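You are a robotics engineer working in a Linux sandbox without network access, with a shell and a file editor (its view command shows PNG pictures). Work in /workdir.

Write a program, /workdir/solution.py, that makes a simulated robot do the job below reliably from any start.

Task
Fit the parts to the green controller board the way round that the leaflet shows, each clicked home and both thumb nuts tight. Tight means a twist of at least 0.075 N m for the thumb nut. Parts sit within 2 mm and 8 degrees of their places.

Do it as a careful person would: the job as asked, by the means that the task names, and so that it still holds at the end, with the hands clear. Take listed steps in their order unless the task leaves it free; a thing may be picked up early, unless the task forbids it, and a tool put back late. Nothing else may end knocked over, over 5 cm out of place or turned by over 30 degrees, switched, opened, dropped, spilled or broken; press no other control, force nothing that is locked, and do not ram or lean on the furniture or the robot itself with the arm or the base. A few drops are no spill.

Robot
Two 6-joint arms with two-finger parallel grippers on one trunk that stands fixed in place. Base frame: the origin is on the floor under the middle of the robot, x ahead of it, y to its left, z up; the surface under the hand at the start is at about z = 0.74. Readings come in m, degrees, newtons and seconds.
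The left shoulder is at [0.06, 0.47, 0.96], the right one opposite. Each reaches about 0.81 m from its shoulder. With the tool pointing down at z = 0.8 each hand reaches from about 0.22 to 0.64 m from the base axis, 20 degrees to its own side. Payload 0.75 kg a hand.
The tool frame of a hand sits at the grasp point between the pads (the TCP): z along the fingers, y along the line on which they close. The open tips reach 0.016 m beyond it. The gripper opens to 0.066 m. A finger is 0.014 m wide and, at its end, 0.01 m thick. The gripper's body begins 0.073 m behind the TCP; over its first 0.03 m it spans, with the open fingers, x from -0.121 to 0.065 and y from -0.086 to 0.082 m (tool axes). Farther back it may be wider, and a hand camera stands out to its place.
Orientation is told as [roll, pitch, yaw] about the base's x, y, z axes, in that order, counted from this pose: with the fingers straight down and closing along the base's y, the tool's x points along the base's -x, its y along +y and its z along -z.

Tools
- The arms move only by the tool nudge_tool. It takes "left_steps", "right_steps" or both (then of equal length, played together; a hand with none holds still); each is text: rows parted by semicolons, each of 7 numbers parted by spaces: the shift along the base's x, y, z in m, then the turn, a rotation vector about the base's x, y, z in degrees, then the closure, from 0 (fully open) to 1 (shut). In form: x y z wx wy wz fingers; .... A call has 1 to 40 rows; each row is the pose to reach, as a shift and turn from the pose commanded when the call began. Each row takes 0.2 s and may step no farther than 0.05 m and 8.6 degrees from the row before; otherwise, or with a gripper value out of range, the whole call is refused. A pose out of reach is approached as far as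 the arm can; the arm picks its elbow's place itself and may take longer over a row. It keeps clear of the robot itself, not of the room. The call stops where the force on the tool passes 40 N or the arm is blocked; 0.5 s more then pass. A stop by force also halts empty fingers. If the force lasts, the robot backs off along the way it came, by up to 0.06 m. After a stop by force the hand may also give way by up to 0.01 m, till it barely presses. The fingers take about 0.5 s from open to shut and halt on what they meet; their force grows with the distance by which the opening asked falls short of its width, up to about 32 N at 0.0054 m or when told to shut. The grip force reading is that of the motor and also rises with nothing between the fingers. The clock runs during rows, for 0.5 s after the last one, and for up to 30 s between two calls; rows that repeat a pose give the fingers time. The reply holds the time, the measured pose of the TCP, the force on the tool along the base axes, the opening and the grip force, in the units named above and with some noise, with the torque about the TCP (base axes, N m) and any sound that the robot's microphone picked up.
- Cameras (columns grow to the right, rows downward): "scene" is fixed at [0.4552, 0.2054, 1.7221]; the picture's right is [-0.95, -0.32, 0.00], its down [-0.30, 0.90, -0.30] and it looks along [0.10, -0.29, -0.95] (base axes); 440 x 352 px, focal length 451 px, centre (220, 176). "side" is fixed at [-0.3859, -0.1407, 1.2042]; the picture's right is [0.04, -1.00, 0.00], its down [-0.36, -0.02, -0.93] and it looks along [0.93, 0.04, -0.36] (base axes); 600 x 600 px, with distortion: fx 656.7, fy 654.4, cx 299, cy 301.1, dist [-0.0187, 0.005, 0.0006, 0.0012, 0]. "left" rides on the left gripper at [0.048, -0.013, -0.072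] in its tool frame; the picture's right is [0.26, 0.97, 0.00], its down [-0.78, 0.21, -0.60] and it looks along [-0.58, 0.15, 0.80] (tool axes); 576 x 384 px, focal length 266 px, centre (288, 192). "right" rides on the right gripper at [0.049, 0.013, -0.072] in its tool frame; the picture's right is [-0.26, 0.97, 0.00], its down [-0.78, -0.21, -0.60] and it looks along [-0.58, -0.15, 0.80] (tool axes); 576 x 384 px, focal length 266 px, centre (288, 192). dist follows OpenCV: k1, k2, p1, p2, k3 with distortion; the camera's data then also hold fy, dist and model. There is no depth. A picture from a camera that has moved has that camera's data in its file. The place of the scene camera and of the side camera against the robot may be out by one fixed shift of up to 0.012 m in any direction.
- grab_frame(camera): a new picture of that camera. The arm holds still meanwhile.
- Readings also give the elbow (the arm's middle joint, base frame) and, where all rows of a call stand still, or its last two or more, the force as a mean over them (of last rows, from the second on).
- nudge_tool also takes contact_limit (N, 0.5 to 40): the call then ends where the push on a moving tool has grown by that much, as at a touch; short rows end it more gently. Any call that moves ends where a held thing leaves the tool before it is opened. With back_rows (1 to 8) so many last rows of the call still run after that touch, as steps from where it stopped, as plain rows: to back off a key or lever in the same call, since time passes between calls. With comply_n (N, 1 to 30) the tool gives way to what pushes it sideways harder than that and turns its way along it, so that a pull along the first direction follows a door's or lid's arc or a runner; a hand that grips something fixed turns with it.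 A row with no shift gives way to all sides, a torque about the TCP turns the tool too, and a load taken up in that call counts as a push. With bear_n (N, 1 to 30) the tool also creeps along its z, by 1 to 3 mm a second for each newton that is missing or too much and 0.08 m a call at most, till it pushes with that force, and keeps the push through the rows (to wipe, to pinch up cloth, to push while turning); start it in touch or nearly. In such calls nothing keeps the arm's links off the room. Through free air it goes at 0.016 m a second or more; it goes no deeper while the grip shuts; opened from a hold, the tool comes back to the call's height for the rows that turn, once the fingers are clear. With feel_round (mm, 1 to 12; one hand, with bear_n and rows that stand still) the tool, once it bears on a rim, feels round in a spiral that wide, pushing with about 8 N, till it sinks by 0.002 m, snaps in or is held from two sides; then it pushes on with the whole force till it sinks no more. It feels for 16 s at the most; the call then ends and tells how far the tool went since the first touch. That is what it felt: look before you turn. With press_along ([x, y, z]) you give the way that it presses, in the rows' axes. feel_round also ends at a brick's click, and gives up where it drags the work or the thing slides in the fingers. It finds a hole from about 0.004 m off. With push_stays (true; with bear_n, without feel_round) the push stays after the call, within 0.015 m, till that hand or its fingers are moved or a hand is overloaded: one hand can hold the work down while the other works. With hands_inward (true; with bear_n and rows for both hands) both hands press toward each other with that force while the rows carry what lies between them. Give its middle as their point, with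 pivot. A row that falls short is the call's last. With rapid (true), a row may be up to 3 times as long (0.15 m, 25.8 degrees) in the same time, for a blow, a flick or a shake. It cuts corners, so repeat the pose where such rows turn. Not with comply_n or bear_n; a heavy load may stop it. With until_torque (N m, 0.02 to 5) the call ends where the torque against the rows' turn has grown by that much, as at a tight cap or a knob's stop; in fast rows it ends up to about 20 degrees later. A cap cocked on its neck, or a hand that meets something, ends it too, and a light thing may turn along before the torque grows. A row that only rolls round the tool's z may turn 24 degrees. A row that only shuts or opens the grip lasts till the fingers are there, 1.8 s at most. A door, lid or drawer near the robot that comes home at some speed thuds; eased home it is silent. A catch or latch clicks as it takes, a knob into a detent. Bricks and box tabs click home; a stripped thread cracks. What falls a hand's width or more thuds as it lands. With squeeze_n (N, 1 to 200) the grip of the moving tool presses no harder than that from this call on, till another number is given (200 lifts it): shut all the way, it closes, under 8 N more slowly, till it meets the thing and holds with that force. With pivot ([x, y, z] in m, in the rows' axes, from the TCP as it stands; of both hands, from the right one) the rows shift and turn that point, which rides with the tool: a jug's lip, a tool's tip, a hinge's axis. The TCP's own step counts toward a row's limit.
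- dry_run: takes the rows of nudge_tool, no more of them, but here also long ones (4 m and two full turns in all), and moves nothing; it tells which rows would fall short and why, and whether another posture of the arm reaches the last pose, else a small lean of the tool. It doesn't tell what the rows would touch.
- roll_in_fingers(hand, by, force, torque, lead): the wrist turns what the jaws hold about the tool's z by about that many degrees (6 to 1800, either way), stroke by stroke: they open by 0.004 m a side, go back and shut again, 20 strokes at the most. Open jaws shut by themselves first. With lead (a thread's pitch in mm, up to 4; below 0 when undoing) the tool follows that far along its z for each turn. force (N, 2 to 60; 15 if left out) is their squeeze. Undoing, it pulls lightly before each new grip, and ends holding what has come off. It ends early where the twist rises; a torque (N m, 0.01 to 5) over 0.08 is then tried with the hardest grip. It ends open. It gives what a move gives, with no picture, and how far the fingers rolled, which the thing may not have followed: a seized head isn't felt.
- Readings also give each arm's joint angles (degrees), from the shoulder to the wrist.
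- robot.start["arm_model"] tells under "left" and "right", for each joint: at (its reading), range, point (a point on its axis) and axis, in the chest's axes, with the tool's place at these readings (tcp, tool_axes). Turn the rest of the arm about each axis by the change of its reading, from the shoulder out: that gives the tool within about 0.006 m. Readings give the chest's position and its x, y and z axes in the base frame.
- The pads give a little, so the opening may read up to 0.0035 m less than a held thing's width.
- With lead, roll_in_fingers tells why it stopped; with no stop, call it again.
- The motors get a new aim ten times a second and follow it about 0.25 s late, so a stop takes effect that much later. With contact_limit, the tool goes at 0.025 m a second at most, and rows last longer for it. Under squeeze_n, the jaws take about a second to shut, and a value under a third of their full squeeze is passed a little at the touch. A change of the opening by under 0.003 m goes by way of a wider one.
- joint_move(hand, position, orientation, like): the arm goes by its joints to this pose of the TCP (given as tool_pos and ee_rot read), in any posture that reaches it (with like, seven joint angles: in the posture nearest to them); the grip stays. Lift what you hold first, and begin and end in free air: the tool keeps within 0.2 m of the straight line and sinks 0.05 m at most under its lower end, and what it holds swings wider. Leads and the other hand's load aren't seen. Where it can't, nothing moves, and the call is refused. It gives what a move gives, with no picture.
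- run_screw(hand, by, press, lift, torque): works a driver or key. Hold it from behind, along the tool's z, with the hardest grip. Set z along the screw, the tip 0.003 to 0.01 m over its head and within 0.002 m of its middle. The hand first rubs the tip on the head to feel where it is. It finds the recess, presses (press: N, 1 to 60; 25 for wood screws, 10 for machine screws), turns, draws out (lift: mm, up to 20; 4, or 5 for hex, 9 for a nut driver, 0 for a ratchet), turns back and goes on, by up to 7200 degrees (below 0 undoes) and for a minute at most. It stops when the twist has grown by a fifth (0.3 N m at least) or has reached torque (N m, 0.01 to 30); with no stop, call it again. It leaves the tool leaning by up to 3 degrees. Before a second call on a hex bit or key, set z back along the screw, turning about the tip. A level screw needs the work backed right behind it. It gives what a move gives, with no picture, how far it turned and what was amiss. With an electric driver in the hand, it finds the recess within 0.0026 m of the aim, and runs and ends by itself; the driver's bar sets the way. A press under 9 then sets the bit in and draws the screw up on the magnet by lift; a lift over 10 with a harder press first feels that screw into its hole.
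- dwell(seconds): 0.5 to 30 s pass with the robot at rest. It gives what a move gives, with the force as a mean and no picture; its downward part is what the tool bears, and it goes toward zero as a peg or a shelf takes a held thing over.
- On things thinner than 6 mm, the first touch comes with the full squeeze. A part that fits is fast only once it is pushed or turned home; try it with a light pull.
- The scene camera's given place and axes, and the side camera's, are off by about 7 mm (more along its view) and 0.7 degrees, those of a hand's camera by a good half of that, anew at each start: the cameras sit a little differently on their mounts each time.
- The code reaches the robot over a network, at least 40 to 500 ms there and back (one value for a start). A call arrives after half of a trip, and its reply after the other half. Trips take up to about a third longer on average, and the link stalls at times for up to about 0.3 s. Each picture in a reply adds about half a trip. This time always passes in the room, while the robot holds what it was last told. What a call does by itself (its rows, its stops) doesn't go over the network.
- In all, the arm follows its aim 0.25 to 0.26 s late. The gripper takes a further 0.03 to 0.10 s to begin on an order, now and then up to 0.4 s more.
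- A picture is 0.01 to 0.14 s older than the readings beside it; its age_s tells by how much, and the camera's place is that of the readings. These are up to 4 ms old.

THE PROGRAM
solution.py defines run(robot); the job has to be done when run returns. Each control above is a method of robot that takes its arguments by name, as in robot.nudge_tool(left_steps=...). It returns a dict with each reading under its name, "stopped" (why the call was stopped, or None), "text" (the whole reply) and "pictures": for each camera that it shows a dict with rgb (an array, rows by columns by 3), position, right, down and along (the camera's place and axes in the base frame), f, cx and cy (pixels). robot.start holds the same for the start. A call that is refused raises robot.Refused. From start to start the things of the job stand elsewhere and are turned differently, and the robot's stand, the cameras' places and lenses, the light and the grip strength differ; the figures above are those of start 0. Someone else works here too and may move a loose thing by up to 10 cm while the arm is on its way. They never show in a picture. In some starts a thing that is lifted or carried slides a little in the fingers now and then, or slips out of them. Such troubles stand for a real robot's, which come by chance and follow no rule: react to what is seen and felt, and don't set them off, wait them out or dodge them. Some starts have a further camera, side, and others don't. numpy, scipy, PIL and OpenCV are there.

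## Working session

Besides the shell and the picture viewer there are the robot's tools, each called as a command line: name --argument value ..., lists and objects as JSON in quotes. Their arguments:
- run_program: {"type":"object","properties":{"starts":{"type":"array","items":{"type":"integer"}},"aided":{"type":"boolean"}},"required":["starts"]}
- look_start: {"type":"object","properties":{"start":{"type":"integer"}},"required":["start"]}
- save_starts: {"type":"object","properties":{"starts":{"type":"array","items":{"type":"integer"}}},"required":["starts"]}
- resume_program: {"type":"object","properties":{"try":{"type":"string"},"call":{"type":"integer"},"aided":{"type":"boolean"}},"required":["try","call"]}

Start 0 reads:
clock: 0.0
left_tool_pos: [0.2827, 0.0673, 1.0903]
left_ee_rot: [0.8, 0.4, -0.1]
left_force: [0.3, 0.6, -0.9]
left_ft_torque: [-0.01, 0.03, -0.02]
left_gripper_width: 0.066
left_finger_force: 0.0
left_joint angles: [61.1, 23.3, 0.0, 51.6, 0.0, 106.0, 60.9]
left_elbow: [0.1431, 0.318, 1.2132]
right_tool_pos: [0.3539, -0.271, 1.0128]
right_ee_rot: [-0.3, 0.4, 0.1]
right_force: [0.3, 0.4, 0.5]
right_ft_torque: [-0.03, 0.06, -0.02]
right_gripper_width: 0.0658
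right_finger_force: 0.0
right_joint angles: [34.1, 0.2, 0.0, 98.9, 0.0, 81.4, 33.9]
right_elbow: [0.1126, -0.4346, 1.2604]
chest position: [-0.0001, 0.0, 0.9601]
chest axes: [[1.0, -0.0002, 0.0], [0.0002, 1.0, 0.0], [0.0, 0.0, 1.0]]
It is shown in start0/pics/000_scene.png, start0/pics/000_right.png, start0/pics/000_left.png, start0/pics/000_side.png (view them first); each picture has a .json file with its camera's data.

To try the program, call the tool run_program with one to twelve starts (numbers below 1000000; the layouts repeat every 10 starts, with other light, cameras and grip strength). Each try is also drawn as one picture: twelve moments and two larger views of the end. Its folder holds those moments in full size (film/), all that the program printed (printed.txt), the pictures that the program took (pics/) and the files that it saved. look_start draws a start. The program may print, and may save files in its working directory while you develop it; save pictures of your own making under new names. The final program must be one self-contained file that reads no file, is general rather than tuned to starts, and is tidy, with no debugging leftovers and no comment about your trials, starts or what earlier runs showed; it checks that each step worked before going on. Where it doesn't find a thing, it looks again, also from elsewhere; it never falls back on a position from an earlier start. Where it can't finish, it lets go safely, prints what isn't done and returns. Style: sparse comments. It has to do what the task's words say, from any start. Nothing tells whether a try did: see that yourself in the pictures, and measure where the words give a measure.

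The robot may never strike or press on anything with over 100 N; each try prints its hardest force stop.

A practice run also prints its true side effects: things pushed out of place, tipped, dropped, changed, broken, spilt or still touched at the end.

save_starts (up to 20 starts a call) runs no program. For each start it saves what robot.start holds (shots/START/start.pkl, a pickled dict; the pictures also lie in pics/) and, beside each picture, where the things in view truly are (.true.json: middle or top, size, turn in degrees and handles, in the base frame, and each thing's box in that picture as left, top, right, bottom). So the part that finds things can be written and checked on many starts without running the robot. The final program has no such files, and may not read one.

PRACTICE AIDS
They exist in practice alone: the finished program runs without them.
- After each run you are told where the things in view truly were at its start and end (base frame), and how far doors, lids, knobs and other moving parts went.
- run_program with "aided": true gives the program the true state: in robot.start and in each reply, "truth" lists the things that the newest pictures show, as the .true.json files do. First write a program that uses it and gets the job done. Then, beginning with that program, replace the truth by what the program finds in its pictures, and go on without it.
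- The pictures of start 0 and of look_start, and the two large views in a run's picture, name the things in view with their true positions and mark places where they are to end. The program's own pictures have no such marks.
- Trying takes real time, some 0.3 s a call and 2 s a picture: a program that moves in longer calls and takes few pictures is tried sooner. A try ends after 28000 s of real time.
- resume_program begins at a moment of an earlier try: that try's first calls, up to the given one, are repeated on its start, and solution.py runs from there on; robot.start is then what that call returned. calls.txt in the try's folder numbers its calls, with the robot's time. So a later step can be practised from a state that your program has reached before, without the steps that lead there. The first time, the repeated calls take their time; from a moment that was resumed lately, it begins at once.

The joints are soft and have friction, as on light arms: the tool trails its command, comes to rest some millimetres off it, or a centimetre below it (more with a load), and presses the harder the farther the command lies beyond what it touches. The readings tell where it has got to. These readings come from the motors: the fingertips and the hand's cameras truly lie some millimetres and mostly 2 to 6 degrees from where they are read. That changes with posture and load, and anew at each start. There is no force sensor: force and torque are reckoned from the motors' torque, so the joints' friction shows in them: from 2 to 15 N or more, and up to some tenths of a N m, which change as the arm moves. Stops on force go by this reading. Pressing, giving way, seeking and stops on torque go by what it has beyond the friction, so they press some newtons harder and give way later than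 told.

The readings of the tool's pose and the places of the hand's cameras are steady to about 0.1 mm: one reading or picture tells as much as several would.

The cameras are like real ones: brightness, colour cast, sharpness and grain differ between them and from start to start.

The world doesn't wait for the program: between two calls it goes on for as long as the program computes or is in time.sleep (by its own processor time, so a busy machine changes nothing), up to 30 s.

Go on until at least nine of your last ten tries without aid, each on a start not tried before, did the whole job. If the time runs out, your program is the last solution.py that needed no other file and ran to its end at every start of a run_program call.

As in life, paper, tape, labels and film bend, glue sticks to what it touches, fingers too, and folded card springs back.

```bash
cd /workdir; ls -laR . | head -60; nproc; free -g; python3 -c "import cv2, scipy, numpy; print(cv2.__version__, scipy.__version__, numpy.__version__)"
```

```text
.:
total 16
drwxr-xr-x  4 agent agent 4096 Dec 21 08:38 .
drwxr-xr-x 22 root  root  4096 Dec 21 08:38 ..
drwxr-xr-x  2 agent agent 4096 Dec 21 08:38 pics
drwxr-xr-x  3 agent agent 4096 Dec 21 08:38 start0

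./pics:
total 8
drwxr-xr-x 2 agent agent 4096 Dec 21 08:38 .
drwxr-xr-x 4 agent agent 4096 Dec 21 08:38 ..

./start0:
total 12
drwxr-xr-x 3 agent agent 4096 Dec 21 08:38 .
drwxr-xr-x 4 agent agent 4096 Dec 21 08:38 ..
drwxr-xr-x 2 agent agent 4096 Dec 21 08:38 pics

./start0/pics:
total 1204
drwxr-xr-x 2 agent agent   4096 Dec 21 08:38 .
drwxr-xr-x 3 agent agent   4096 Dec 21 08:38 ..
-rw-r--r-- 1 agent agent    197 Jan  1  1970 000_left.json
-rw-r--r-- 1 agent agent 269273 Jan  1  1970 000_left.png
-rw-r--r-- 1 agent agent    199 Jan  1  1970 000_right.json
-rw-r--r-- 1 agent agent 278110 Jan  1  1970 000_right.png
-rw-r--r-- 1 agent agent    198 Jan  1  1970 000_scene.json
-rw-r--r-- 1 agent agent 239265 Jan  1  1970 000_scene.png
-rw-r--r-- 1 agent agent    277 Jan  1  1970 000_side.json
-rw-r--r-- 1 agent agent 417662 Jan  1  1970 000_side.png
2
               total        used        free      shared  buff/cache   available
Mem:               3           0           3           0           0           3
Swap:              0           0           0
4.12.0 1.16.1 2.3.5
```

View /workdir/start0/pics/000_scene.png

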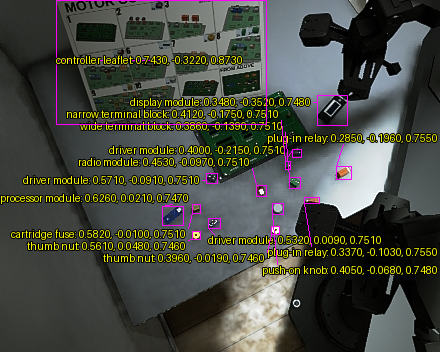

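View /workdir/start0/pics/000_right.png

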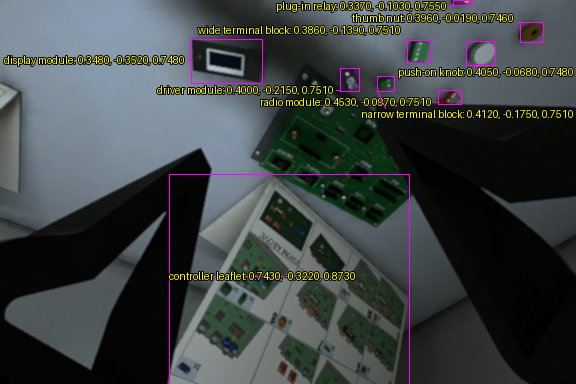

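View /workdir/start0/pics/000_left.png

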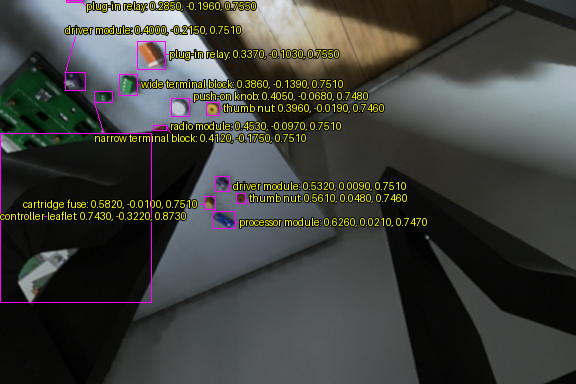

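View /workdir/start0/pics/000_side.png

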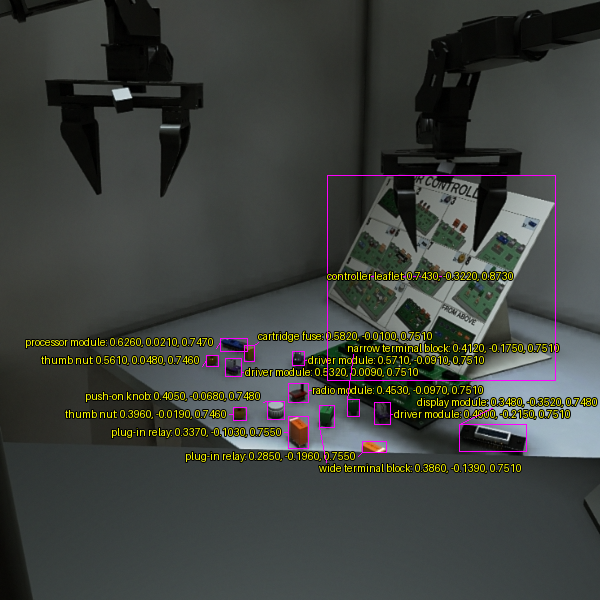

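save_starts --starts '[0,1,2,3,4,5,6,7,8,9,10,11,12,13,14,15,16,17,18,19]'

```text
shots/0: start.pkl, pics/000_scene.true.json, pics/000_right.true.json, pics/000_left.true.json, pics/000_side.true.json
shots/1: start.pkl, pics/000_scene.true.json, pics/000_right.true.json, pics/000_left.true.json, pics/000_side.true.json
shots/2: start.pkl, pics/000_scene.true.json, pics/000_right.true.json, pics/000_left.true.json, pics/000_side.true.json
shots/3: start.pkl, pics/000_scene.true.json, pics/000_right.true.json, pics/000_left.true.json, pics/000_side.true.json
shots/4: start.pkl, pics/000_scene.true.json, pics/000_right.true.json, pics/000_left.true.json, pics/000_side.true.json
shots/5: start.pkl, pics/000_scene.true.json, pics/000_right.true.json, pics/000_left.true.json, pics/000_side.true.json
shots/6: start.pkl, pics/000_scene.true.json, pics/000_right.true.json, pics/000_left.true.json, pics/000_side.true.json
shots/7: start.pkl, pics/000_scene.true.json, pics/000_right.true.json, pics/000_left.true.json, pics/000_side.true.json
shots/8: start.pkl, pics/000_scene.true.json, pics/000_right.true.json, pics/000_left.true.json, pics/000_side.true.json
shots/9: start.pkl, pics/000_scene.true.json, pics/000_right.true.json, pics/000_left.true.json, pics/000_side.true.json
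shots/10: start.pkl, pics/000_scene.true.json, pics/000_right.true.json, pics/000_left.true.json, pics/000_side.true.json
shots/11: start.pkl, pics/000_scene.true.json, pics/000_right.true.json, pics/000_left.true.json, pics/000_side.true.json
shots/12: start.pkl, pics/000_scene.true.json, pics/000_right.true.json, pics/000_left.true.json, pics/000_side.true.json
shots/13: start.pkl, pics/000_scene.true.json, pics/000_right.true.json, pics/000_left.true.json, pics/000_side.true.json
shots/14: start.pkl, pics/000_scene.true.json, pics/000_right.true.json, pics/000_left.true.json, pics/000_side.true.json
shots/15: start.pkl, pics/000_scene.true.json, pics/000_right.true.json, pics/000_left.true.json, pics/000_side.true.json
shots/16: start.pkl, pics/000_scene.true.json, pics/000_right.true.json, pics/000_left.true.json, pics/000_side.true.json
shots/17: start.pkl, pics/000_scene.true.json, pics/000_right.true.json, pics/000_left.true.json, pics/000_side.true.json
shots/18: start.pkl, pics/000_scene.true.json, pics/000_right.true.json, pics/000_left.true.json, pics/000_side.true.json
shots/19: start.pkl, pics/000_scene.true.json, pics/000_right.true.json, pics/000_left.true.json, pics/000_side.true.json
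```

```bash
cd /workdir; cat start0/pics/*.json; ls -R shots | head -40
```

```text
{"position": [0.2344, 0.0529, 1.1635], "right": [-0.2547, 0.9669, 0.0146], "down": [0.7807, 0.1967, 0.5931], "along": [0.5706, 0.1624, -0.805], "f": 266.5, "cx": 288.0, "cy": 192.0, "age_s": 0.052}{"position": [0.306, -0.2578, 1.0855], "right": [0.2539, 0.9672, -0.0073], "down": [0.781, -0.2006, 0.5915], "along": [0.5707, -0.1559, -0.8063], "f": 266.5, "cx": 288.0, "cy": 192.0, "age_s": 0.048}{"position": [0.4552, 0.2054, 1.7221], "right": [-0.9474, -0.3201, 0.0], "down": [-0.3049, 0.9022, -0.305], "along": [0.0976, -0.2889, -0.9524], "f": 450.8, "cx": 220.0, "cy": 176.0, "age_s": 0.036}{"position": [-0.3859, -0.1407, 1.2042], "right": [0.0431, -0.9991, 0.0], "down": [-0.3555, -0.0153, -0.9346], "along": [0.9337, 0.0403, -0.3558], "f": 656.7, "cx": 299.0, "cy": 301.1, "fy": 654.4, "dist": [-0.0187, 0.005, 0.0006, 0.0012, 0], "model": "radial", "age_s": 0.022}shots:
0
1
10
11
12
13
14
15
16
17
18
19
2
3
4
5
6
7
8
9

shots/0:
pics
start.pkl

shots/0/pics:
000_left.json
000_left.png
000_left.true.json
000_right.json
000_right.png
000_right.true.json
000_scene.json
000_scene.png
000_scene.true.json
000_side.json
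000_side.png
000_side.true.json
```

```bash
cd /workdir; cat shots/0/pics/000_scene.true.json; echo; python3 -c "
import pickle
d=pickle.load(open('shots/0/start.pkl','rb'))
for k,v in d.items():
    if k=='pictures':
        for c,p in v.items(): print(c,{a:(b if a!='rgb' else b.shape) for a,b in p.items()})
    else: print(k,':',v)
"; ls shots/*/pics/*side.png
```

```text
{"time_s": 0.0, "things": [{"name": "driver module", "centre": [0.571, -0.091, 0.751], "size": [0.021, 0.016, 0.022], "yaw": 170.0, "tilt": 0, "foot_top_z": [0.74, 0.762], "box": [206, 173, 217, 183]}, {"name": "driver module", "centre": [0.4, -0.215, 0.751], "size": [0.021, 0.016, 0.022], "yaw": 17.0, "tilt": 0, "foot_top_z": [0.74, 0.762], "box": [292, 149, 301, 157]}, {"name": "driver module", "centre": [0.532, 0.009, 0.751], "size": [0.021, 0.016, 0.022], "yaw": 62.0, "tilt": 0, "foot_top_z": [0.74, 0.762], "box": [208, 218, 220, 228]}, {"name": "plug-in relay", "centre": [0.337, -0.103, 0.755], "size": [0.028, 0.013, 0.031], "yaw": 34.0, "tilt": 0, "foot_top_z": [0.74, 0.771], "box": [304, 197, 319, 203]}, {"name": "plug-in relay", "centre": [0.285, -0.196, 0.755], "size": [0.028, 0.013, 0.031], "yaw": -133.0, "tilt": 0, "foot_top_z": [0.74, 0.771], "box": [336, 166, 351, 179]}, {"name": "processor module", "centre": [0.626, 0.021, 0.747], "size": [0.046, 0.019, 0.014], "yaw": 58.0, "tilt": 0, "foot_top_z": [0.74, 0.754], "box": [162, 206, 183, 225]}, {"name": "radio module", "centre": [0.453, -0.097, 0.751], "size": [0.022, 0.017, 0.023], "yaw": -53.0, "tilt": 0, "foot_top_z": [0.74, 0.763], "box": [256, 185, 266, 196]}, {"name": "wide terminal block", "centre": [0.386, -0.139, 0.751], "size": [0.02, 0.015, 0.023], "yaw": -17.0, "tilt": 0, "foot_top_z": [0.74, 0.763], "box": [289, 177, 300, 188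]}, {"name": "narrow terminal block", "centre": [0.412, -0.175, 0.751], "size": [0.01, 0.015, 0.023], "yaw": -173.0, "tilt": 0, "foot_top_z": [0.74, 0.763], "box": [285, 161, 290, 169]}, {"name": "cartridge fuse", "centre": [0.582, -0.01, 0.751], "size": [0.014, 0.012, 0.022], "yaw": -142.0, "tilt": 0, "foot_top_z": [0.74, 0.762], "box": [192, 204, 200, 213]}, {"name": "display module", "centre": [0.348, -0.352, 0.748], "size": [0.08, 0.034, 0.016], "yaw": 67.0, "tilt": 0, "foot_top_z": [0.74, 0.756], "box": [317, 95, 347, 125]}, {"name": "thumb nut", "centre": [0.561, 0.048, 0.746], "size": [0.017, 0.017, 0.013], "yaw": 69.0, "tilt": 0, "foot_top_z": [0.74, 0.753], "box": [192, 231, 200, 239]}, {"name": "thumb nut", "centre": [0.396, -0.019, 0.746], "size": [0.017, 0.017, 0.013], "yaw": 129.0, "tilt": 0, "foot_top_z": [0.74, 0.753], "box": [271, 226, 279, 234]}, {"name": "push-on knob", "centre": [0.405, -0.068, 0.748], "size": [0.022, 0.022, 0.017], "yaw": -83.0, "tilt": 0, "foot_top_z": [0.74, 0.757], "box": [272, 203, 283, 214]}, {"name": "controller leaflet", "centre": [0.743, -0.322, 0.873], "size": [0.42, 0.193, 0.265], "yaw": -151.0, "tilt": 0, "foot_top_z": [0.74, 1.005], "box": [56, 0, 266, 124]}]}
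stopped : None
text : clock: 0.0
left_tool_pos: [0.2827, 0.0673, 1.0903]
left_ee_rot: [0.8, 0.4, -0.1]
left_force: [0.3, 0.6, -0.9]
left_ft_torque: [-0.01, 0.03, -0.02]
left_gripper_width: 0.066
left_finger_force: 0.0
left_joint angles: [61.1, 23.3, 0.0, 51.6, 0.0, 106.0, 60.9]
left_elbow: [0.1431, 0.318, 1.2132]
right_tool_pos: [0.3539, -0.271, 1.0128]
right_ee_rot: [-0.3, 0.4, 0.1]
right_force: [0.3, 0.4, 0.5]
right_ft_torque: [-0.03, 0.06, -0.02]
right_gripper_width: 0.0658
right_finger_force: 0.0
right_joint angles: [34.1, 0.2, 0.0, 98.9, 0.0, 81.4, 33.9]
right_elbow: [0.1126, -0.4346, 1.2604]
chest position: [-0.0001, 0.0, 0.9601]
chest axes: [[1.0, -0.0002, 0.0], [0.0002, 1.0, 0.0], [0.0, 0.0, 1.0]]
clock : 0.0
left_tool_pos : [0.2827, 0.0673, 1.0903]
left_ee_rot : [0.8, 0.4, -0.1]
left_force : [0.3, 0.6, -0.9]
left_ft_torque : [-0.01, 0.03, -0.02]
left_gripper_width : 0.066
left_finger_force : 0.0
left_joint angles : [61.1, 23.3, 0.0, 51.6, 0.0, 106.0, 60.9]
left_elbow : [0.1431, 0.318, 1.2132]
right_tool_pos : [0.3539, -0.271, 1.0128]
right_ee_rot : [-0.3, 0.4, 0.1]
right_force : [0.3, 0.4, 0.5]
right_ft_torque : [-0.03, 0.06, -0.02]
right_gripper_width : 0.0658
right_finger_force : 0.0
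right_joint angles : [34.1, 0.2, 0.0, 98.9, 0.0, 81.4, 33.9]
right_elbow : [0.1126, -0.4346, 1.2604]
chest position : [-0.0001, 0.0, 0.9601]
chest axes : [[1.0, -0.0002, 0.0], [0.0002, 1.0, 0.0], [0.0, 0.0, 1.0]]
scene {'position': array([0.4552, 0.2054, 1.7221]), 'right': array([-0.9474, -0.3201,  0.    ]), 'down': array([-0.3049,  0.9022, -0.305 ]), 'along': array([ 0.0976, -0.2889, -0.9524]), 'f': 450.8, 'cx': 220.0, 'cy': 176.0, 'age_s': 0.036, 'rgb': (352, 440, 3)}
right {'position': array([ 0.306 , -0.2578,  1.0855]), 'right': array([ 0.2539,  0.9672, -0.0073]), 'down': array([ 0.781 , -0.2006,  0.5915]), 'along': array([ 0.5707, -0.1559, -0.8063]), 'f': 266.5, 'cx': 288.0, 'cy': 192.0, 'age_s': 0.048, 'rgb': (384, 576, 3)}
left {'position': array([0.2344, 0.0529, 1.1635]), 'right': array([-0.2547,  0.9669,  0.0146]), 'down': array([0.7807, 0.1967, 0.5931]), 'along': array([ 0.5706,  0.1624, -0.805 ]), 'f': 266.5, 'cx': 288.0, 'cy': 192.0, 'age_s': 0.052, 'rgb': (384, 576, 3)}
side {'position': array([-0.3859, -0.1407,  1.2042]), 'right': array([ 0.0431, -0.9991,  0.    ]), 'down': array([-0.3555, -0.0153, -0.9346]), 'along': array([ 0.9337,  0.0403, -0.3558]), 'f': 656.7, 'cx': 299.0, 'cy': 301.1, 'fy': 654.4, 'dist': array([-0.0187,  0.005 ,  0.0006,  0.0012,  0.    ]), 'model': 'radial', 'age_s': 0.022, 'rgb': (600, 600, 3)}
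arm_model : {'left': {'at': [61.07, 23.34, 0.0, 51.56, 0.02, 105.99, 60.94], 'range': [[-175.0, 175.0], [-104.0, 70.0], [0.0, 0.0], [2.0, 178.0], [-175.0, 175.0], [-105.0, 126.0], [-175.0, 175.0]], 'point': [[0.06, 0.47, -0.0481], [0.06, 0.47, 0.0], [0.06, 0.47, 0.0], [0.1439, 0.3181, 0.2519], [0.2374, 0.1491, 0.304], [0.2841, 0.0646, 0.33], [0.2833, 0.066, 0.2253]], 'axis': [[0.0, 0.0, -1.0], [0.8752, 0.4838, 0.0], [0.0, 0.0, 0.0], [0.8752, 0.4838, 0.0], [-0.4671, 0.845, -0.2605], [0.8752, 0.4837, -0.0003], [0.0077, -0.0134, 0.9999]], 'slides': [False, False, False, False, False, False, False], 'tcp': [0.2826, 0.0673, 0.1303], 'tool_axes': [[-1.0, 0.0015, 0.007], [0.0016, 0.9999, 0.0134], [-0.0069, 0.0134, -0.9999]]}, 'right': {'at': [34.07, 0.18, 0.0, 98.9, 0.02, 81.43, 33.9], 'range': [[-175.0, 175.0], [-104.0, 70.0], [0.0, 0.0], [2.0, 178.0], [-175.0, 175.0], [-105.0, 126.0], [-175.0, 175.0]], 'point': [[0.06, -0.47, -0.048], [0.06, -0.47, 0.0], [0.06, -0.47, 0.0], [0.1101, -0.4361, 0.2998], [0.2737, -0.3255, 0.2682], [0.3555, -0.2702, 0.2525], [0.3547, -0.2707, 0.1477]], 'axis': [[0.0, 0.0, 1.0], [-0.5601, 0.8284, 0.0], [0.0, 0.0, 0.0], [-0.5601, 0.8284, 0.0], [0.818, 0.5531, -0.1578], [-0.5601, 0.8284, 0.0003], [-0.0076, -0.0047, -1.0]], 'slides': [False, False, False, False, False, False, False], 'tcp': [0.3541, -0.2711, 0.0527], 'tool_axes': [[-1.0, -0.002, 0.0068], [-0.0021, 1.0, -0.0047], [-0.0068, -0.0047, -1.0]]}}
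shots/0/pics/000_side.png
shots/1/pics/000_side.png
shots/10/pics/000_side.png
shots/11/pics/000_side.png
shots/12/pics/000_side.png
shots/13/pics/000_side.png
shots/14/pics/000_side.png
shots/15/pics/000_side.png
shots/16/pics/000_side.png
shots/17/pics/000_side.png
shots/18/pics/000_side.png
shots/19/pics/000_side.png
shots/2/pics/000_side.png
shots/3/pics/000_side.png
shots/4/pics/000_side.png
shots/5/pics/000_side.png
shots/6/pics/000_side.png
shots/7/pics/000_side.png
shots/8/pics/000_side.png
shots/9/pics/000_side.png
```

```bash
cd /workdir; mkdir -p tmp; python3 -c "
import cv2, numpy as np
ims=[cv2.imread(f'shots/{i}/pics/000_scene.png') for i in range(12)]
print([i.shape for i in ims])
ims=[cv2.resize(i,(440,352)) for i in ims]
cv2.imwrite('tmp/m.png',np.vstack([np.hstack(ims[r*4:r*4+4]) for r in range(3)]))
"
```

```text
[(352, 440, 3), (352, 440, 3), (352, 440, 3), (352, 440, 3), (352, 440, 3), (352, 440, 3), (352, 440, 3), (352, 440, 3), (352, 440, 3), (352, 440, 3), (352, 440, 3), (352, 440, 3)]
```

View /workdir/tmp/m.png

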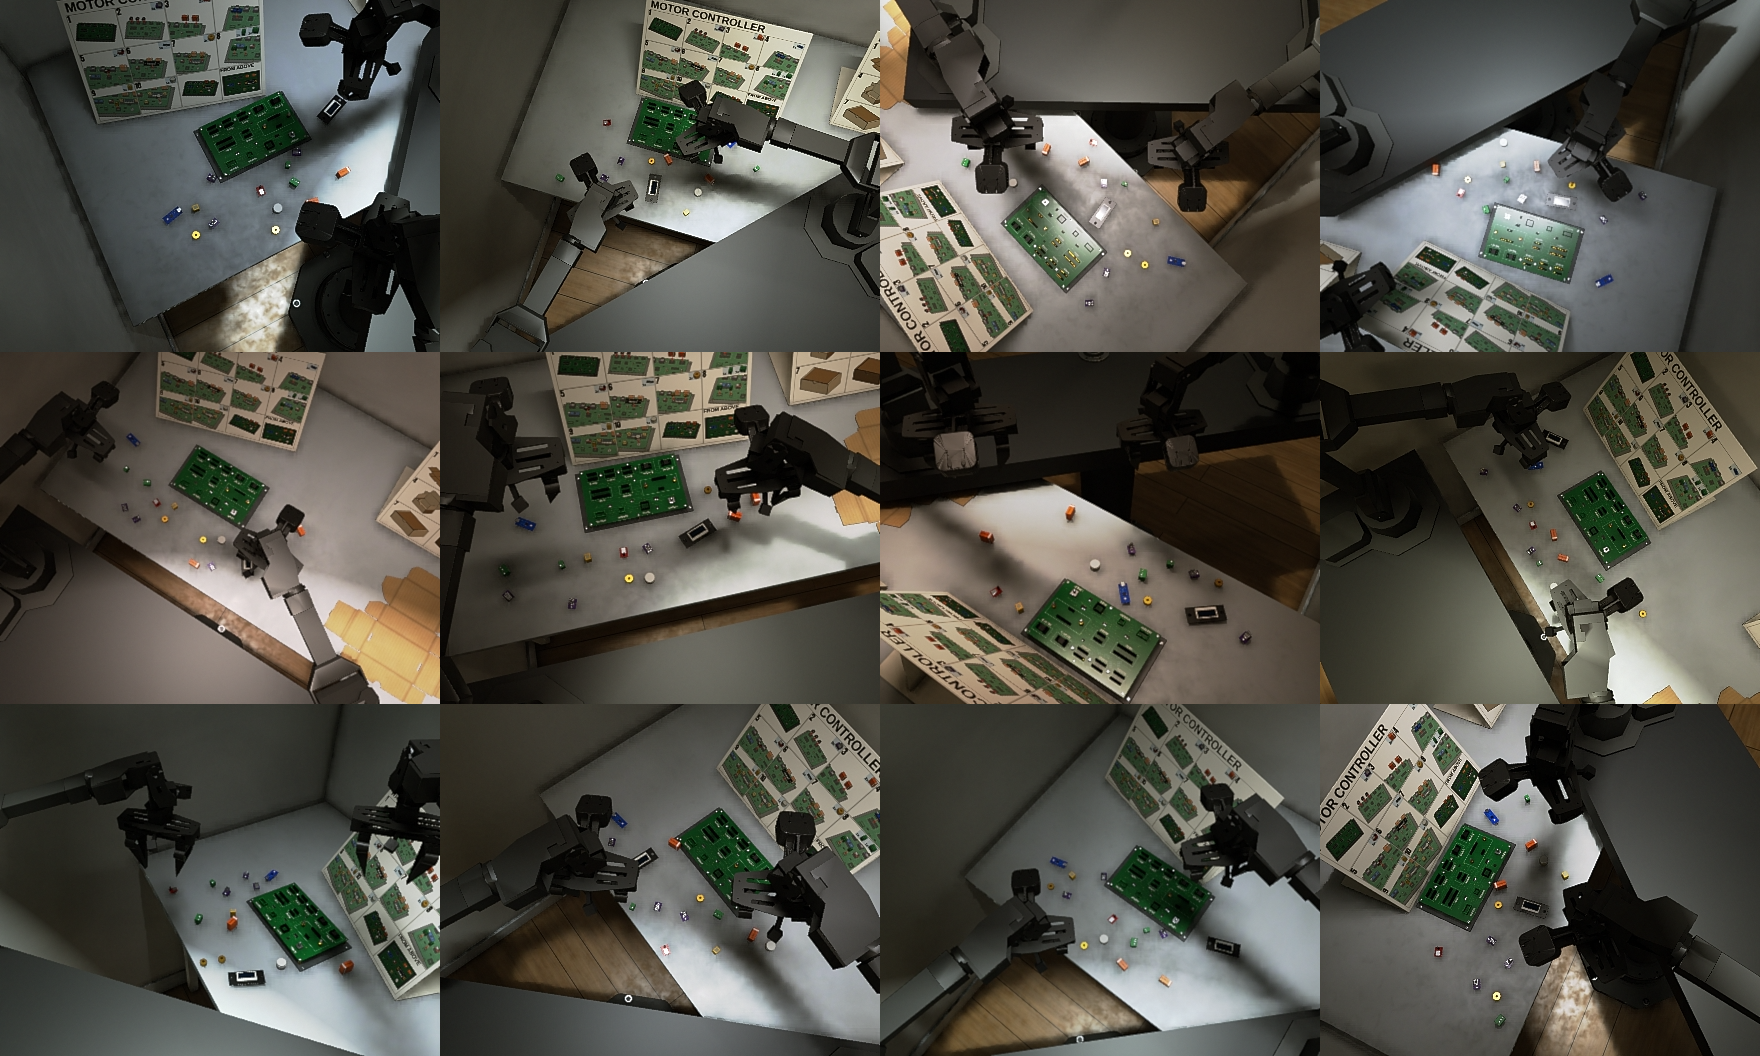

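```bash
cd /workdir; python3 -c "
import json,glob,pickle
for s in range(20):
    d={}
    for f in glob.glob(f'shots/{s}/pics/*.true.json'):
        for t in json.load(open(f))['things']:
            d[(t['name'],tuple(t['centre']))]=t
    st=pickle.load(open(f'shots/{s}/start.pkl','rb'))
    print('start',s, st['left_tool_pos'], st['right_tool_pos'], st['chest position'], len(d))
    if s in (0,1,2,6,10):
      for k in sorted(d): print('   ',k,d[k]['yaw'],d[k]['tilt'], d[k]['size'])
    else:
      for k in sorted(d):
        if 'leaf' in k[0] or 'card' in k[0]: print('   ',k,d[k]['yaw'])
"
python3 -c "
import cv2, numpy as np
ims=[cv2.imread(f'shots/{i}/pics/000_side.png') for i in range(1,7)]
print([i.shape for i in ims])
ims=[cv2.resize(i,(600,600)) for i in ims]
cv2.imwrite('tmp/m.png',np.vstack([np.hstack(ims[r*3:r*3+3]) for r in range(2)]))
"
```

```text
start 0 [0.2827, 0.0673, 1.0903] [0.3539, -0.271, 1.0128] [-0.0001, 0.0, 0.9601] 15
    ('cartridge fuse', (0.582, -0.01, 0.751)) -142.0 0 [0.014, 0.012, 0.022]
    ('controller leaflet', (0.743, -0.322, 0.873)) -151.0 0 [0.42, 0.193, 0.265]
    ('display module', (0.348, -0.352, 0.748)) 67.0 0 [0.08, 0.034, 0.016]
    ('driver module', (0.4, -0.215, 0.751)) 17.0 0 [0.021, 0.016, 0.022]
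    ('driver module', (0.532, 0.009, 0.751)) 62.0 0 [0.021, 0.016, 0.022]
    ('driver module', (0.571, -0.091, 0.751)) 170.0 0 [0.021, 0.016, 0.022]
    ('narrow terminal block', (0.412, -0.175, 0.751)) -173.0 0 [0.01, 0.015, 0.023]
    ('plug-in relay', (0.285, -0.196, 0.755)) -133.0 0 [0.028, 0.013, 0.031]
    ('plug-in relay', (0.337, -0.103, 0.755)) 34.0 0 [0.028, 0.013, 0.031]
    ('processor module', (0.626, 0.021, 0.747)) 58.0 0 [0.046, 0.019, 0.014]
    ('push-on knob', (0.405, -0.068, 0.748)) -83.0 0 [0.022, 0.022, 0.017]
    ('radio module', (0.453, -0.097, 0.751)) -53.0 0 [0.022, 0.017, 0.023]
    ('thumb nut', (0.396, -0.019, 0.746)) 129.0 0 [0.017, 0.017, 0.013]
    ('thumb nut', (0.561, 0.048, 0.746)) 69.0 0 [0.017, 0.017, 0.013]
    ('wide terminal block', (0.386, -0.139, 0.751)) -17.0 0 [0.02, 0.015, 0.023]
start 1 [0.349, 0.0575, 0.9646] [0.3598, -0.2134, 1.0225] [0.0001, -0.0001, 0.96] 15
    ('cartridge fuse', (0.291, -0.137, 0.751)) -82.0 0 [0.014, 0.012, 0.022]
    ('controller leaflet', (0.597, -0.4, 0.873)) -133.0 0 [0.42, 0.193, 0.265]
    ('display module', (0.395, -0.091, 0.748)) 142.0 0 [0.08, 0.034, 0.016]
    ('driver module', (0.486, 0.014, 0.751)) -145.0 0 [0.021, 0.016, 0.022]
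    ('driver module', (0.508, -0.048, 0.751)) 128.0 0 [0.021, 0.016, 0.022]
    ('driver module', (0.568, 0.033, 0.751)) -101.0 0 [0.021, 0.016, 0.022]
    ('narrow terminal block', (0.304, -0.37, 0.751)) -176.0 0 [0.01, 0.015, 0.023]
    ('plug-in relay', (0.34, -0.239, 0.755)) -167.0 0 [0.028, 0.013, 0.031]
    ('plug-in relay', (0.445, -0.166, 0.755)) 0.0 0 [0.028, 0.013, 0.031]
    ('processor module', (0.408, -0.358, 0.747)) 107.0 0 [0.046, 0.019, 0.014]
    ('push-on knob', (0.324, -0.194, 0.748)) -116.0 0 [0.022, 0.022, 0.017]
    ('radio module', (0.629, -0.066, 0.751)) -112.0 0 [0.022, 0.017, 0.023]
    ('thumb nut', (0.466, -0.124, 0.746)) -97.0 0 [0.017, 0.017, 0.013]
    ('thumb nut', (0.534, 0.073, 0.746)) -177.0 0 [0.017, 0.017, 0.013]
    ('wide terminal block', (0.543, 0.124, 0.751)) -150.0 0 [0.02, 0.015, 0.023]
start 2 [0.3505, 0.0497, 0.9652] [0.3379, -0.2863, 1.0404] [-0.0, -0.0, 0.9599] 15
    ('cartridge fuse', (0.47, 0.037, 0.751)) 101.0 0 [0.014, 0.012, 0.022]
    ('controller leaflet', (0.589, -0.477, 0.873)) -141.0 0 [0.42, 0.193, 0.265]
    ('display module', (0.447, -0.1, 0.748)) 146.0 0 [0.08, 0.034, 0.016]
    ('driver module', (0.37, -0.098, 0.751)) 178.0 0 [0.021, 0.016, 0.022]
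    ('driver module', (0.599, -0.089, 0.751)) -16.0 0 [0.021, 0.016, 0.022]
    ('driver module', (0.674, -0.132, 0.751)) 91.0 0 [0.021, 0.016, 0.022]
    ('narrow terminal block', (0.373, -0.044, 0.751)) 159.0 0 [0.01, 0.015, 0.023]
    ('plug-in relay', (0.284, -0.251, 0.755)) -22.0 0 [0.028, 0.013, 0.031]
    ('plug-in relay', (0.314, -0.152, 0.755)) 119.0 0 [0.028, 0.013, 0.031]
    ('processor module', (0.57, 0.089, 0.747)) -102.0 0 [0.046, 0.019, 0.014]
    ('push-on knob', (0.372, -0.336, 0.748)) 85.0 0 [0.022, 0.022, 0.017]
    ('radio module', (0.259, -0.127, 0.751)) -111.0 0 [0.022, 0.017, 0.023]
    ('thumb nut', (0.55, -0.036, 0.746)) 66.0 0 [0.017, 0.017, 0.013]
    ('thumb nut', (0.579, 0.008, 0.746)) -136.0 0 [0.017, 0.017, 0.013]
    ('wide terminal block', (0.321, -0.463, 0.751)) -18.0 0 [0.02, 0.015, 0.023]
start 3 [0.3539, -0.0014, 0.9631] [0.3953, -0.4707, 1.0363] [-0.0, 0.0001, 0.9598] 16
    ('controller leaflet', (0.563, -0.387, 0.873)) -144.0
    ('mailer leaflet', (0.204, -0.809, 0.873)) -135.0
start 4 [0.3721, 0.4545, 1.0032] [0.3532, -0.0146, 0.9633] [-0.0001, 0.0001, 0.9599] 16
start 5 [0.3823, 0.3699, 1.0941] [0.3533, 0.0149, 0.9639] [-0.0001, -0.0001, 0.96] 16
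start 6 [0.3534, 0.0069, 0.9629] [0.399, -0.303, 1.0625] [-0.0001, 0.0001, 0.96] 16
[(600, 600, 3), (600, 600, 3), (600, 600, 3), (600, 600, 3), (600, 600, 3), (600, 600, 3)]Traceback (most recent call last):
  File "<string>", line 11, in <module>
    for k in sorted(d): print('   ',k,d[k]['yaw'],d[k]['tilt'], d[k]['size'])
                                      ~~~~^^^^^^^
KeyError: 'yaw'
```

View /workdir/tmp/m.png

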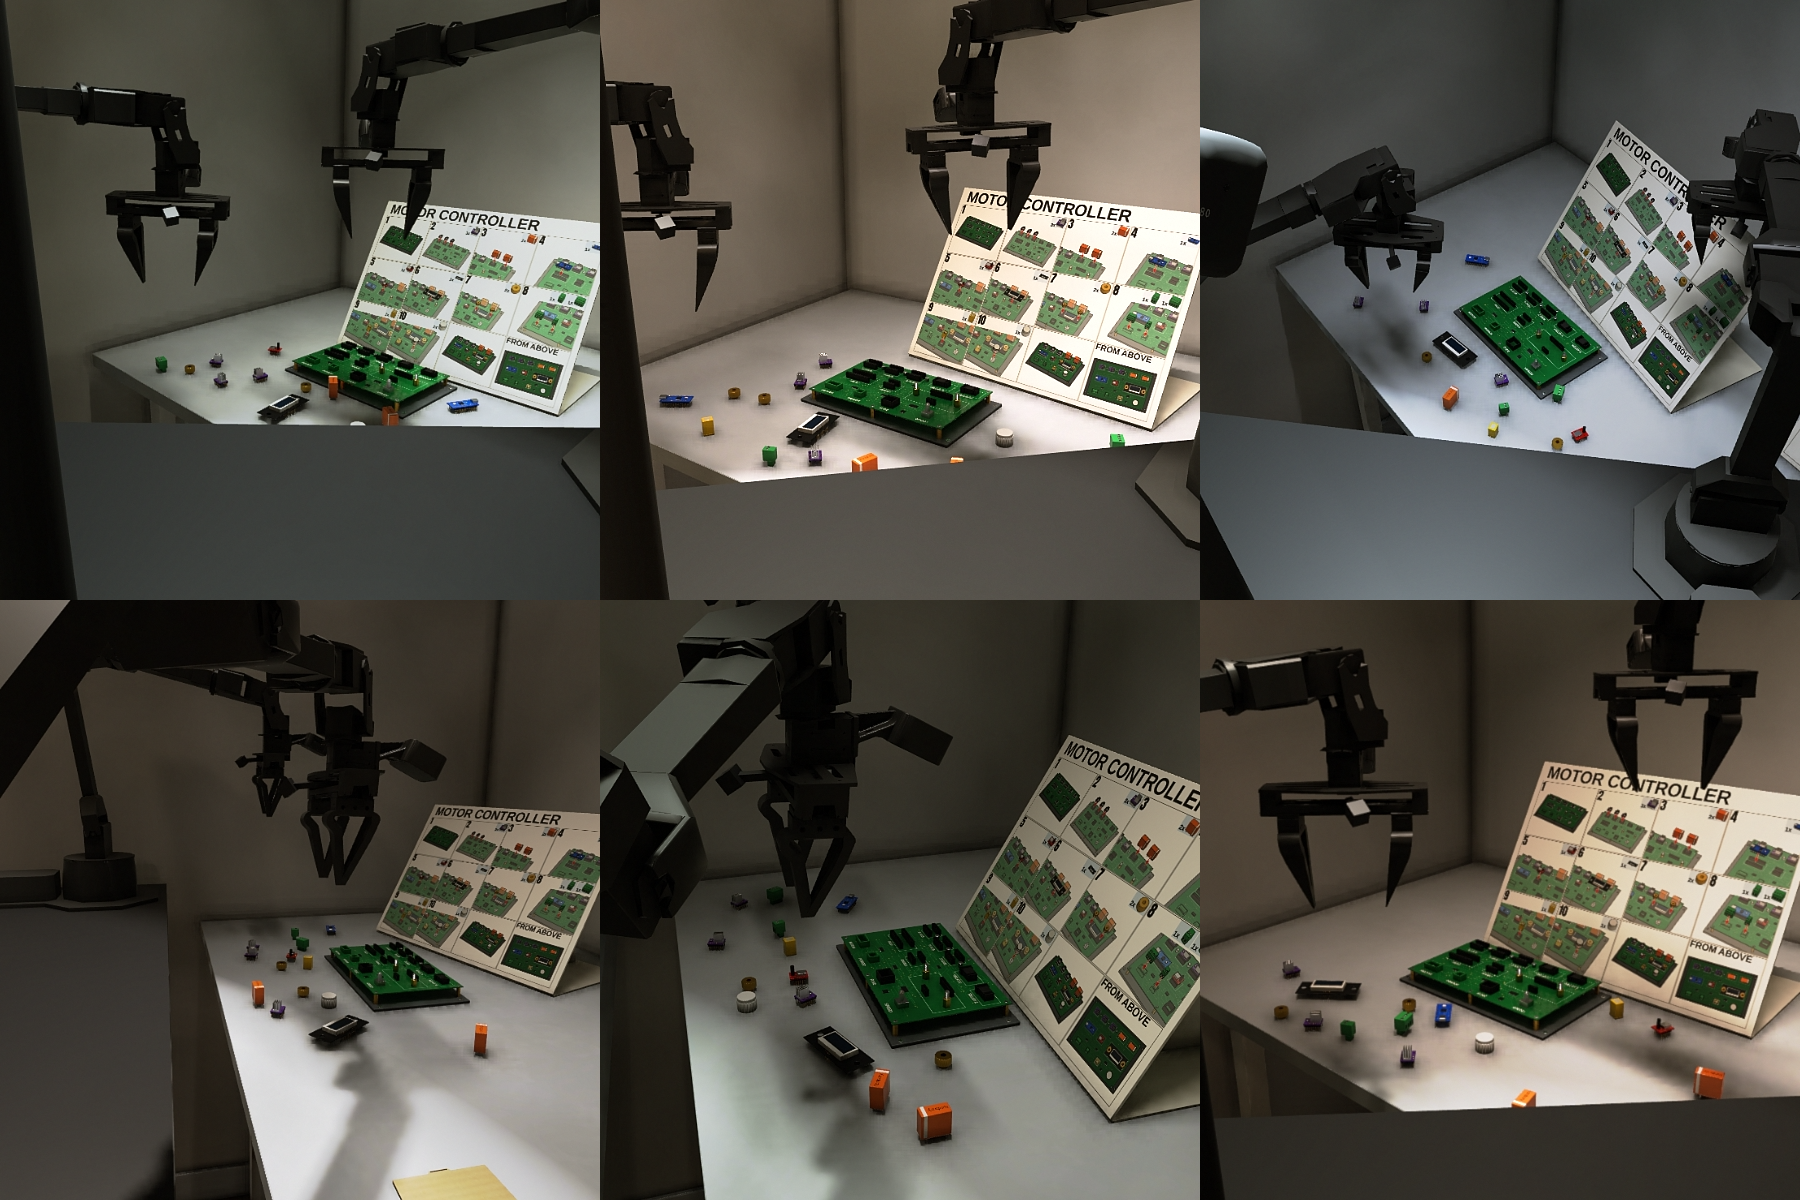

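```bash
cd /workdir; python3 -c "
import json,glob,pickle
for s in range(20):
    d={}
    for f in glob.glob(f'shots/{s}/pics/*.true.json'):
        j=json.load(open(f))
        if set(j)!={'time_s','things'}: print(j.keys())
        for t in j['things']:
            d[(t['name'],tuple(t.get('centre',t.get('top',[]))))]=t
    st=pickle.load(open(f'shots/{s}/start.pkl','rb'))
    print('start',s, st['left_tool_pos'], st['right_tool_pos'], len(d))
    for k in sorted(d):
        if 'yaw' not in d[k] or 'leaf' in k[0] or d[k]['size'][0]>0.1: print('   ',{a:b for a,b in d[k].items() if a in ('name','centre','yaw') or 'yaw' not in d[k]})
"

```

```text
start 0 [0.2827, 0.0673, 1.0903] [0.3539, -0.271, 1.0128] 15
    {'name': 'controller leaflet', 'centre': [0.743, -0.322, 0.873], 'yaw': -151.0}
start 1 [0.349, 0.0575, 0.9646] [0.3598, -0.2134, 1.0225] 15
    {'name': 'controller leaflet', 'centre': [0.597, -0.4, 0.873], 'yaw': -133.0}
start 2 [0.3505, 0.0497, 0.9652] [0.3379, -0.2863, 1.0404] 15
    {'name': 'controller leaflet', 'centre': [0.589, -0.477, 0.873], 'yaw': -141.0}
start 3 [0.3539, -0.0014, 0.9631] [0.3953, -0.4707, 1.0363] 16
    {'name': 'controller leaflet', 'centre': [0.563, -0.387, 0.873], 'yaw': -144.0}
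    {'name': 'mailer leaflet', 'centre': [0.204, -0.809, 0.873], 'yaw': -135.0}
start 4 [0.3721, 0.4545, 1.0032] [0.3532, -0.0146, 0.9633] 16
    {'name': 'brown mailer left inner wall', 'centre': [0.385, -0.264, 0.741], 'handles': [[0.385, -0.245, 0.741]], 'moves': 'turns', 'axis': [1.0, 0.0, 0.0], 'pivot': [0.385, -0.289, 0.741], 'now': -0.0, 'shut_open': [90.0, 0.0]}
    {'name': 'brown mailer left wall top', 'centre': [0.385, -0.293, 0.741], 'moves': 'turns', 'axis': [1.0, 0.0, 0.0], 'pivot': [0.385, -0.296, 0.741], 'now': -0.0, 'shut_open': [90.0, 0.0]}
start 5 [0.3823, 0.3699, 1.0941] [0.3533, 0.0149, 0.9639] 16
    {'name': 'brown mailer left inner wall', 'centre': [0.385, -0.264, 0.741], 'handles': [[0.385, -0.245, 0.741]], 'moves': 'turns', 'axis': [1.0, 0.0, 0.0], 'pivot': [0.385, -0.289, 0.741], 'now': -0.0, 'shut_open': [90.0, 0.0]}
    {'name': 'brown mailer left wall top', 'centre': [0.385, -0.293, 0.741], 'moves': 'turns', 'axis': [1.0, 0.0, 0.0], 'pivot': [0.385, -0.296, 0.741], 'now': -0.0, 'shut_open': [90.0, 0.0]}
start 6 [0.3534, 0.0069, 0.9629] [0.399, -0.303, 1.0625] 16
    {'name': 'brown mailer left inner wall', 'centre': [0.156, -0.388, 0.741], 'handles': [[0.169, -0.375, 0.741]], 'moves': 'turns', 'axis': [0.71, -0.71, 0.0], 'pivot': [0.138, -0.406, 0.741], 'now': -0.0, 'shut_open': [90.0, 0.0]}
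    {'name': 'controller leaflet', 'centre': [0.644, -0.352, 0.873], 'yaw': -134.0}
start 7 [0.3794, 0.3845, 0.9967] [0.2888, 0.0182, 0.9641] 16
    {'name': 'brown mailer left inner wall', 'centre': [0.385, -0.263, 0.741], 'handles': [[0.385, -0.245, 0.741]], 'moves': 'turns', 'axis': [1.0, 0.0, 0.0], 'pivot': [0.385, -0.289, 0.741], 'now': -0.0, 'shut_open': [90.0, 0.0]}
    {'name': 'brown mailer left wall top', 'centre': [0.385, -0.292, 0.741], 'moves': 'turns', 'axis': [1.0, 0.0, 0.0], 'pivot': [0.385, -0.296, 0.741], 'now': -0.0, 'shut_open': [90.0, 0.0]}
start 8 [0.3523, 0.0311, 0.9962] [0.3943, -0.3653, 1.0533] 15
    {'name': 'controller leaflet', 'centre': [0.593, -0.444, 0.873], 'yaw': -151.0}
start 9 [0.3506, 0.0507, 1.0249] [0.3463, -0.2348, 1.0584] 15
    {'name': 'controller leaflet', 'centre': [0.705, -0.347, 0.873], 'yaw': -138.0}
start 10 [0.3475, 0.0646, 0.9641] [0.4276, -0.2772, 1.0373] 15
    {'name': 'controller leaflet', 'centre': [0.743, -0.322, 0.873], 'yaw': -151.0}
start 11 [0.3447, 0.0815, 0.9964] [0.3145, -0.163, 1.0575] 15
    {'name': 'controller leaflet', 'centre': [0.597, -0.4, 0.873], 'yaw': -133.0}
start 12 [0.3512, 0.0456, 1.0098] [0.3578, -0.2175, 1.0348] 15
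    {'name': 'controller leaflet', 'centre': [0.589, -0.477, 0.873], 'yaw': -141.0}
start 13 [0.287, 0.0424, 1.0585] [0.3955, -0.4707, 1.0364] 16
    {'name': 'controller leaflet', 'centre': [0.563, -0.387, 0.873], 'yaw': -144.0}
    {'name': 'mailer leaflet', 'centre': [0.204, -0.809, 0.873], 'yaw': -135.0}
start 14 [0.339, 0.3395, 0.9935] [0.3536, -0.0048, 0.9632] 16
    {'name': 'brown mailer left inner wall', 'centre': [0.385, -0.263, 0.741], 'handles': [[0.385, -0.245, 0.741]], 'moves': 'turns', 'axis': [1.0, 0.0, 0.0], 'pivot': [0.385, -0.289, 0.741], 'now': -0.0, 'shut_open': [90.0, 0.0]}
    {'name': 'brown mailer left wall top', 'centre': [0.385, -0.292, 0.741], 'moves': 'turns', 'axis': [1.0, 0.0, 0.0], 'pivot': [0.385, -0.296, 0.741], 'now': -0.0, 'shut_open': [90.0, 0.0]}
start 15 [0.3475, 0.3233, 1.0798] [0.3539, 0.0005, 0.9639] 16
    {'name': 'brown mailer left inner wall', 'centre': [0.385, -0.264, 0.741], 'handles': [[0.385, -0.245, 0.741]], 'moves': 'turns', 'axis': [1.0, 0.0, 0.0], 'pivot': [0.385, -0.289, 0.741], 'now': -0.0, 'shut_open': [90.0, 0.0]}
    {'name': 'brown mailer left wall top', 'centre': [0.385, -0.293, 0.741], 'moves': 'turns', 'axis': [1.0, 0.0, 0.0], 'pivot': [0.385, -0.296, 0.741], 'now': -0.0, 'shut_open': [90.0, 0.0]}
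start 16 [0.3012, 0.5827, 1.0334] [0.4018, -0.3384, 1.0394] 16
    {'name': 'brown mailer left inner wall', 'centre': [0.157, -0.388, 0.741], 'handles': [[0.169, -0.375, 0.741]], 'moves': 'turns', 'axis': [0.71, -0.71, 0.0], 'pivot': [0.138, -0.406, 0.741], 'now': -0.0, 'shut_open': [90.0, 0.0]}
    {'name': 'controller leaflet', 'centre': [0.644, -0.351, 0.873], 'yaw': -134.0}
start 17 [0.3742, 0.3223, 1.0394] [0.289, 0.0196, 1.0036] 16
    {'name': 'brown mailer left inner wall', 'centre': [0.385, -0.263, 0.741], 'handles': [[0.385, -0.245, 0.741]], 'moves': 'turns', 'axis': [1.0, 0.0, 0.0], 'pivot': [0.385, -0.289, 0.741], 'now': -0.0, 'shut_open': [90.0, 0.0]}
    {'name': 'brown mailer left wall top', 'centre': [0.385, -0.292, 0.741], 'moves': 'turns', 'axis': [1.0, 0.0, 0.0], 'pivot': [0.385, -0.296, 0.741], 'now': -0.0, 'shut_open': [90.0, 0.0]}
start 18 [0.2818, 0.0686, 1.0911] [0.3854, -0.2775, 1.0412] 15
    {'name': 'controller leaflet', 'centre': [0.593, -0.444, 0.873], 'yaw': -151.0}
start 19 [0.3503, 0.0499, 0.9645] [0.3924, -0.3897, 1.0437] 15
    {'name': 'controller leaflet', 'centre': [0.705, -0.347, 0.873], 'yaw': -138.0}
```

look_start --start 6

```text
clock: 0.0
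left_tool_pos: [0.3534, 0.0069, 0.9629]
left_ee_rot: [0.8, 0.5, -0.1]
left_force: [0.6, -0.3, 0.0]
left_ft_torque: [-0.05, -0.01, 0.0]
left_gripper_width: 0.066
left_finger_force: 0.0
left_joint angles: [57.6, 44.7, 0.0, 39.4, 0.1, 96.9, 57.5]
left_elbow: [0.1996, 0.2548, 1.1307]
right_tool_pos: [0.399, -0.303, 1.0625]
right_ee_rot: [-0.3, 0.6, 0.0]
right_force: [-0.4, 0.7, -0.3]
right_ft_torque: [-0.02, -0.05, -0.04]
right_gripper_width: 0.0661
right_finger_force: 0.1
right_joint angles: [26.2, 4.1, 0.0, 84.6, 0.0, 92.1, 26.1]
right_elbow: [0.1328, -0.4366, 1.2542]
chest position: [-0.0001, 0.0001, 0.96]
chest axes: [[1.0, -0.0002, 0.0], [0.0002, 1.0, 0.0], [0.0, 0.0, 1.0]]
pictures: runs/002_start6/pics/000_scene.png, runs/002_start6/pics/000_right.png, runs/002_start6/pics/000_left.png, runs/002_start6/pics/000_side.png
```

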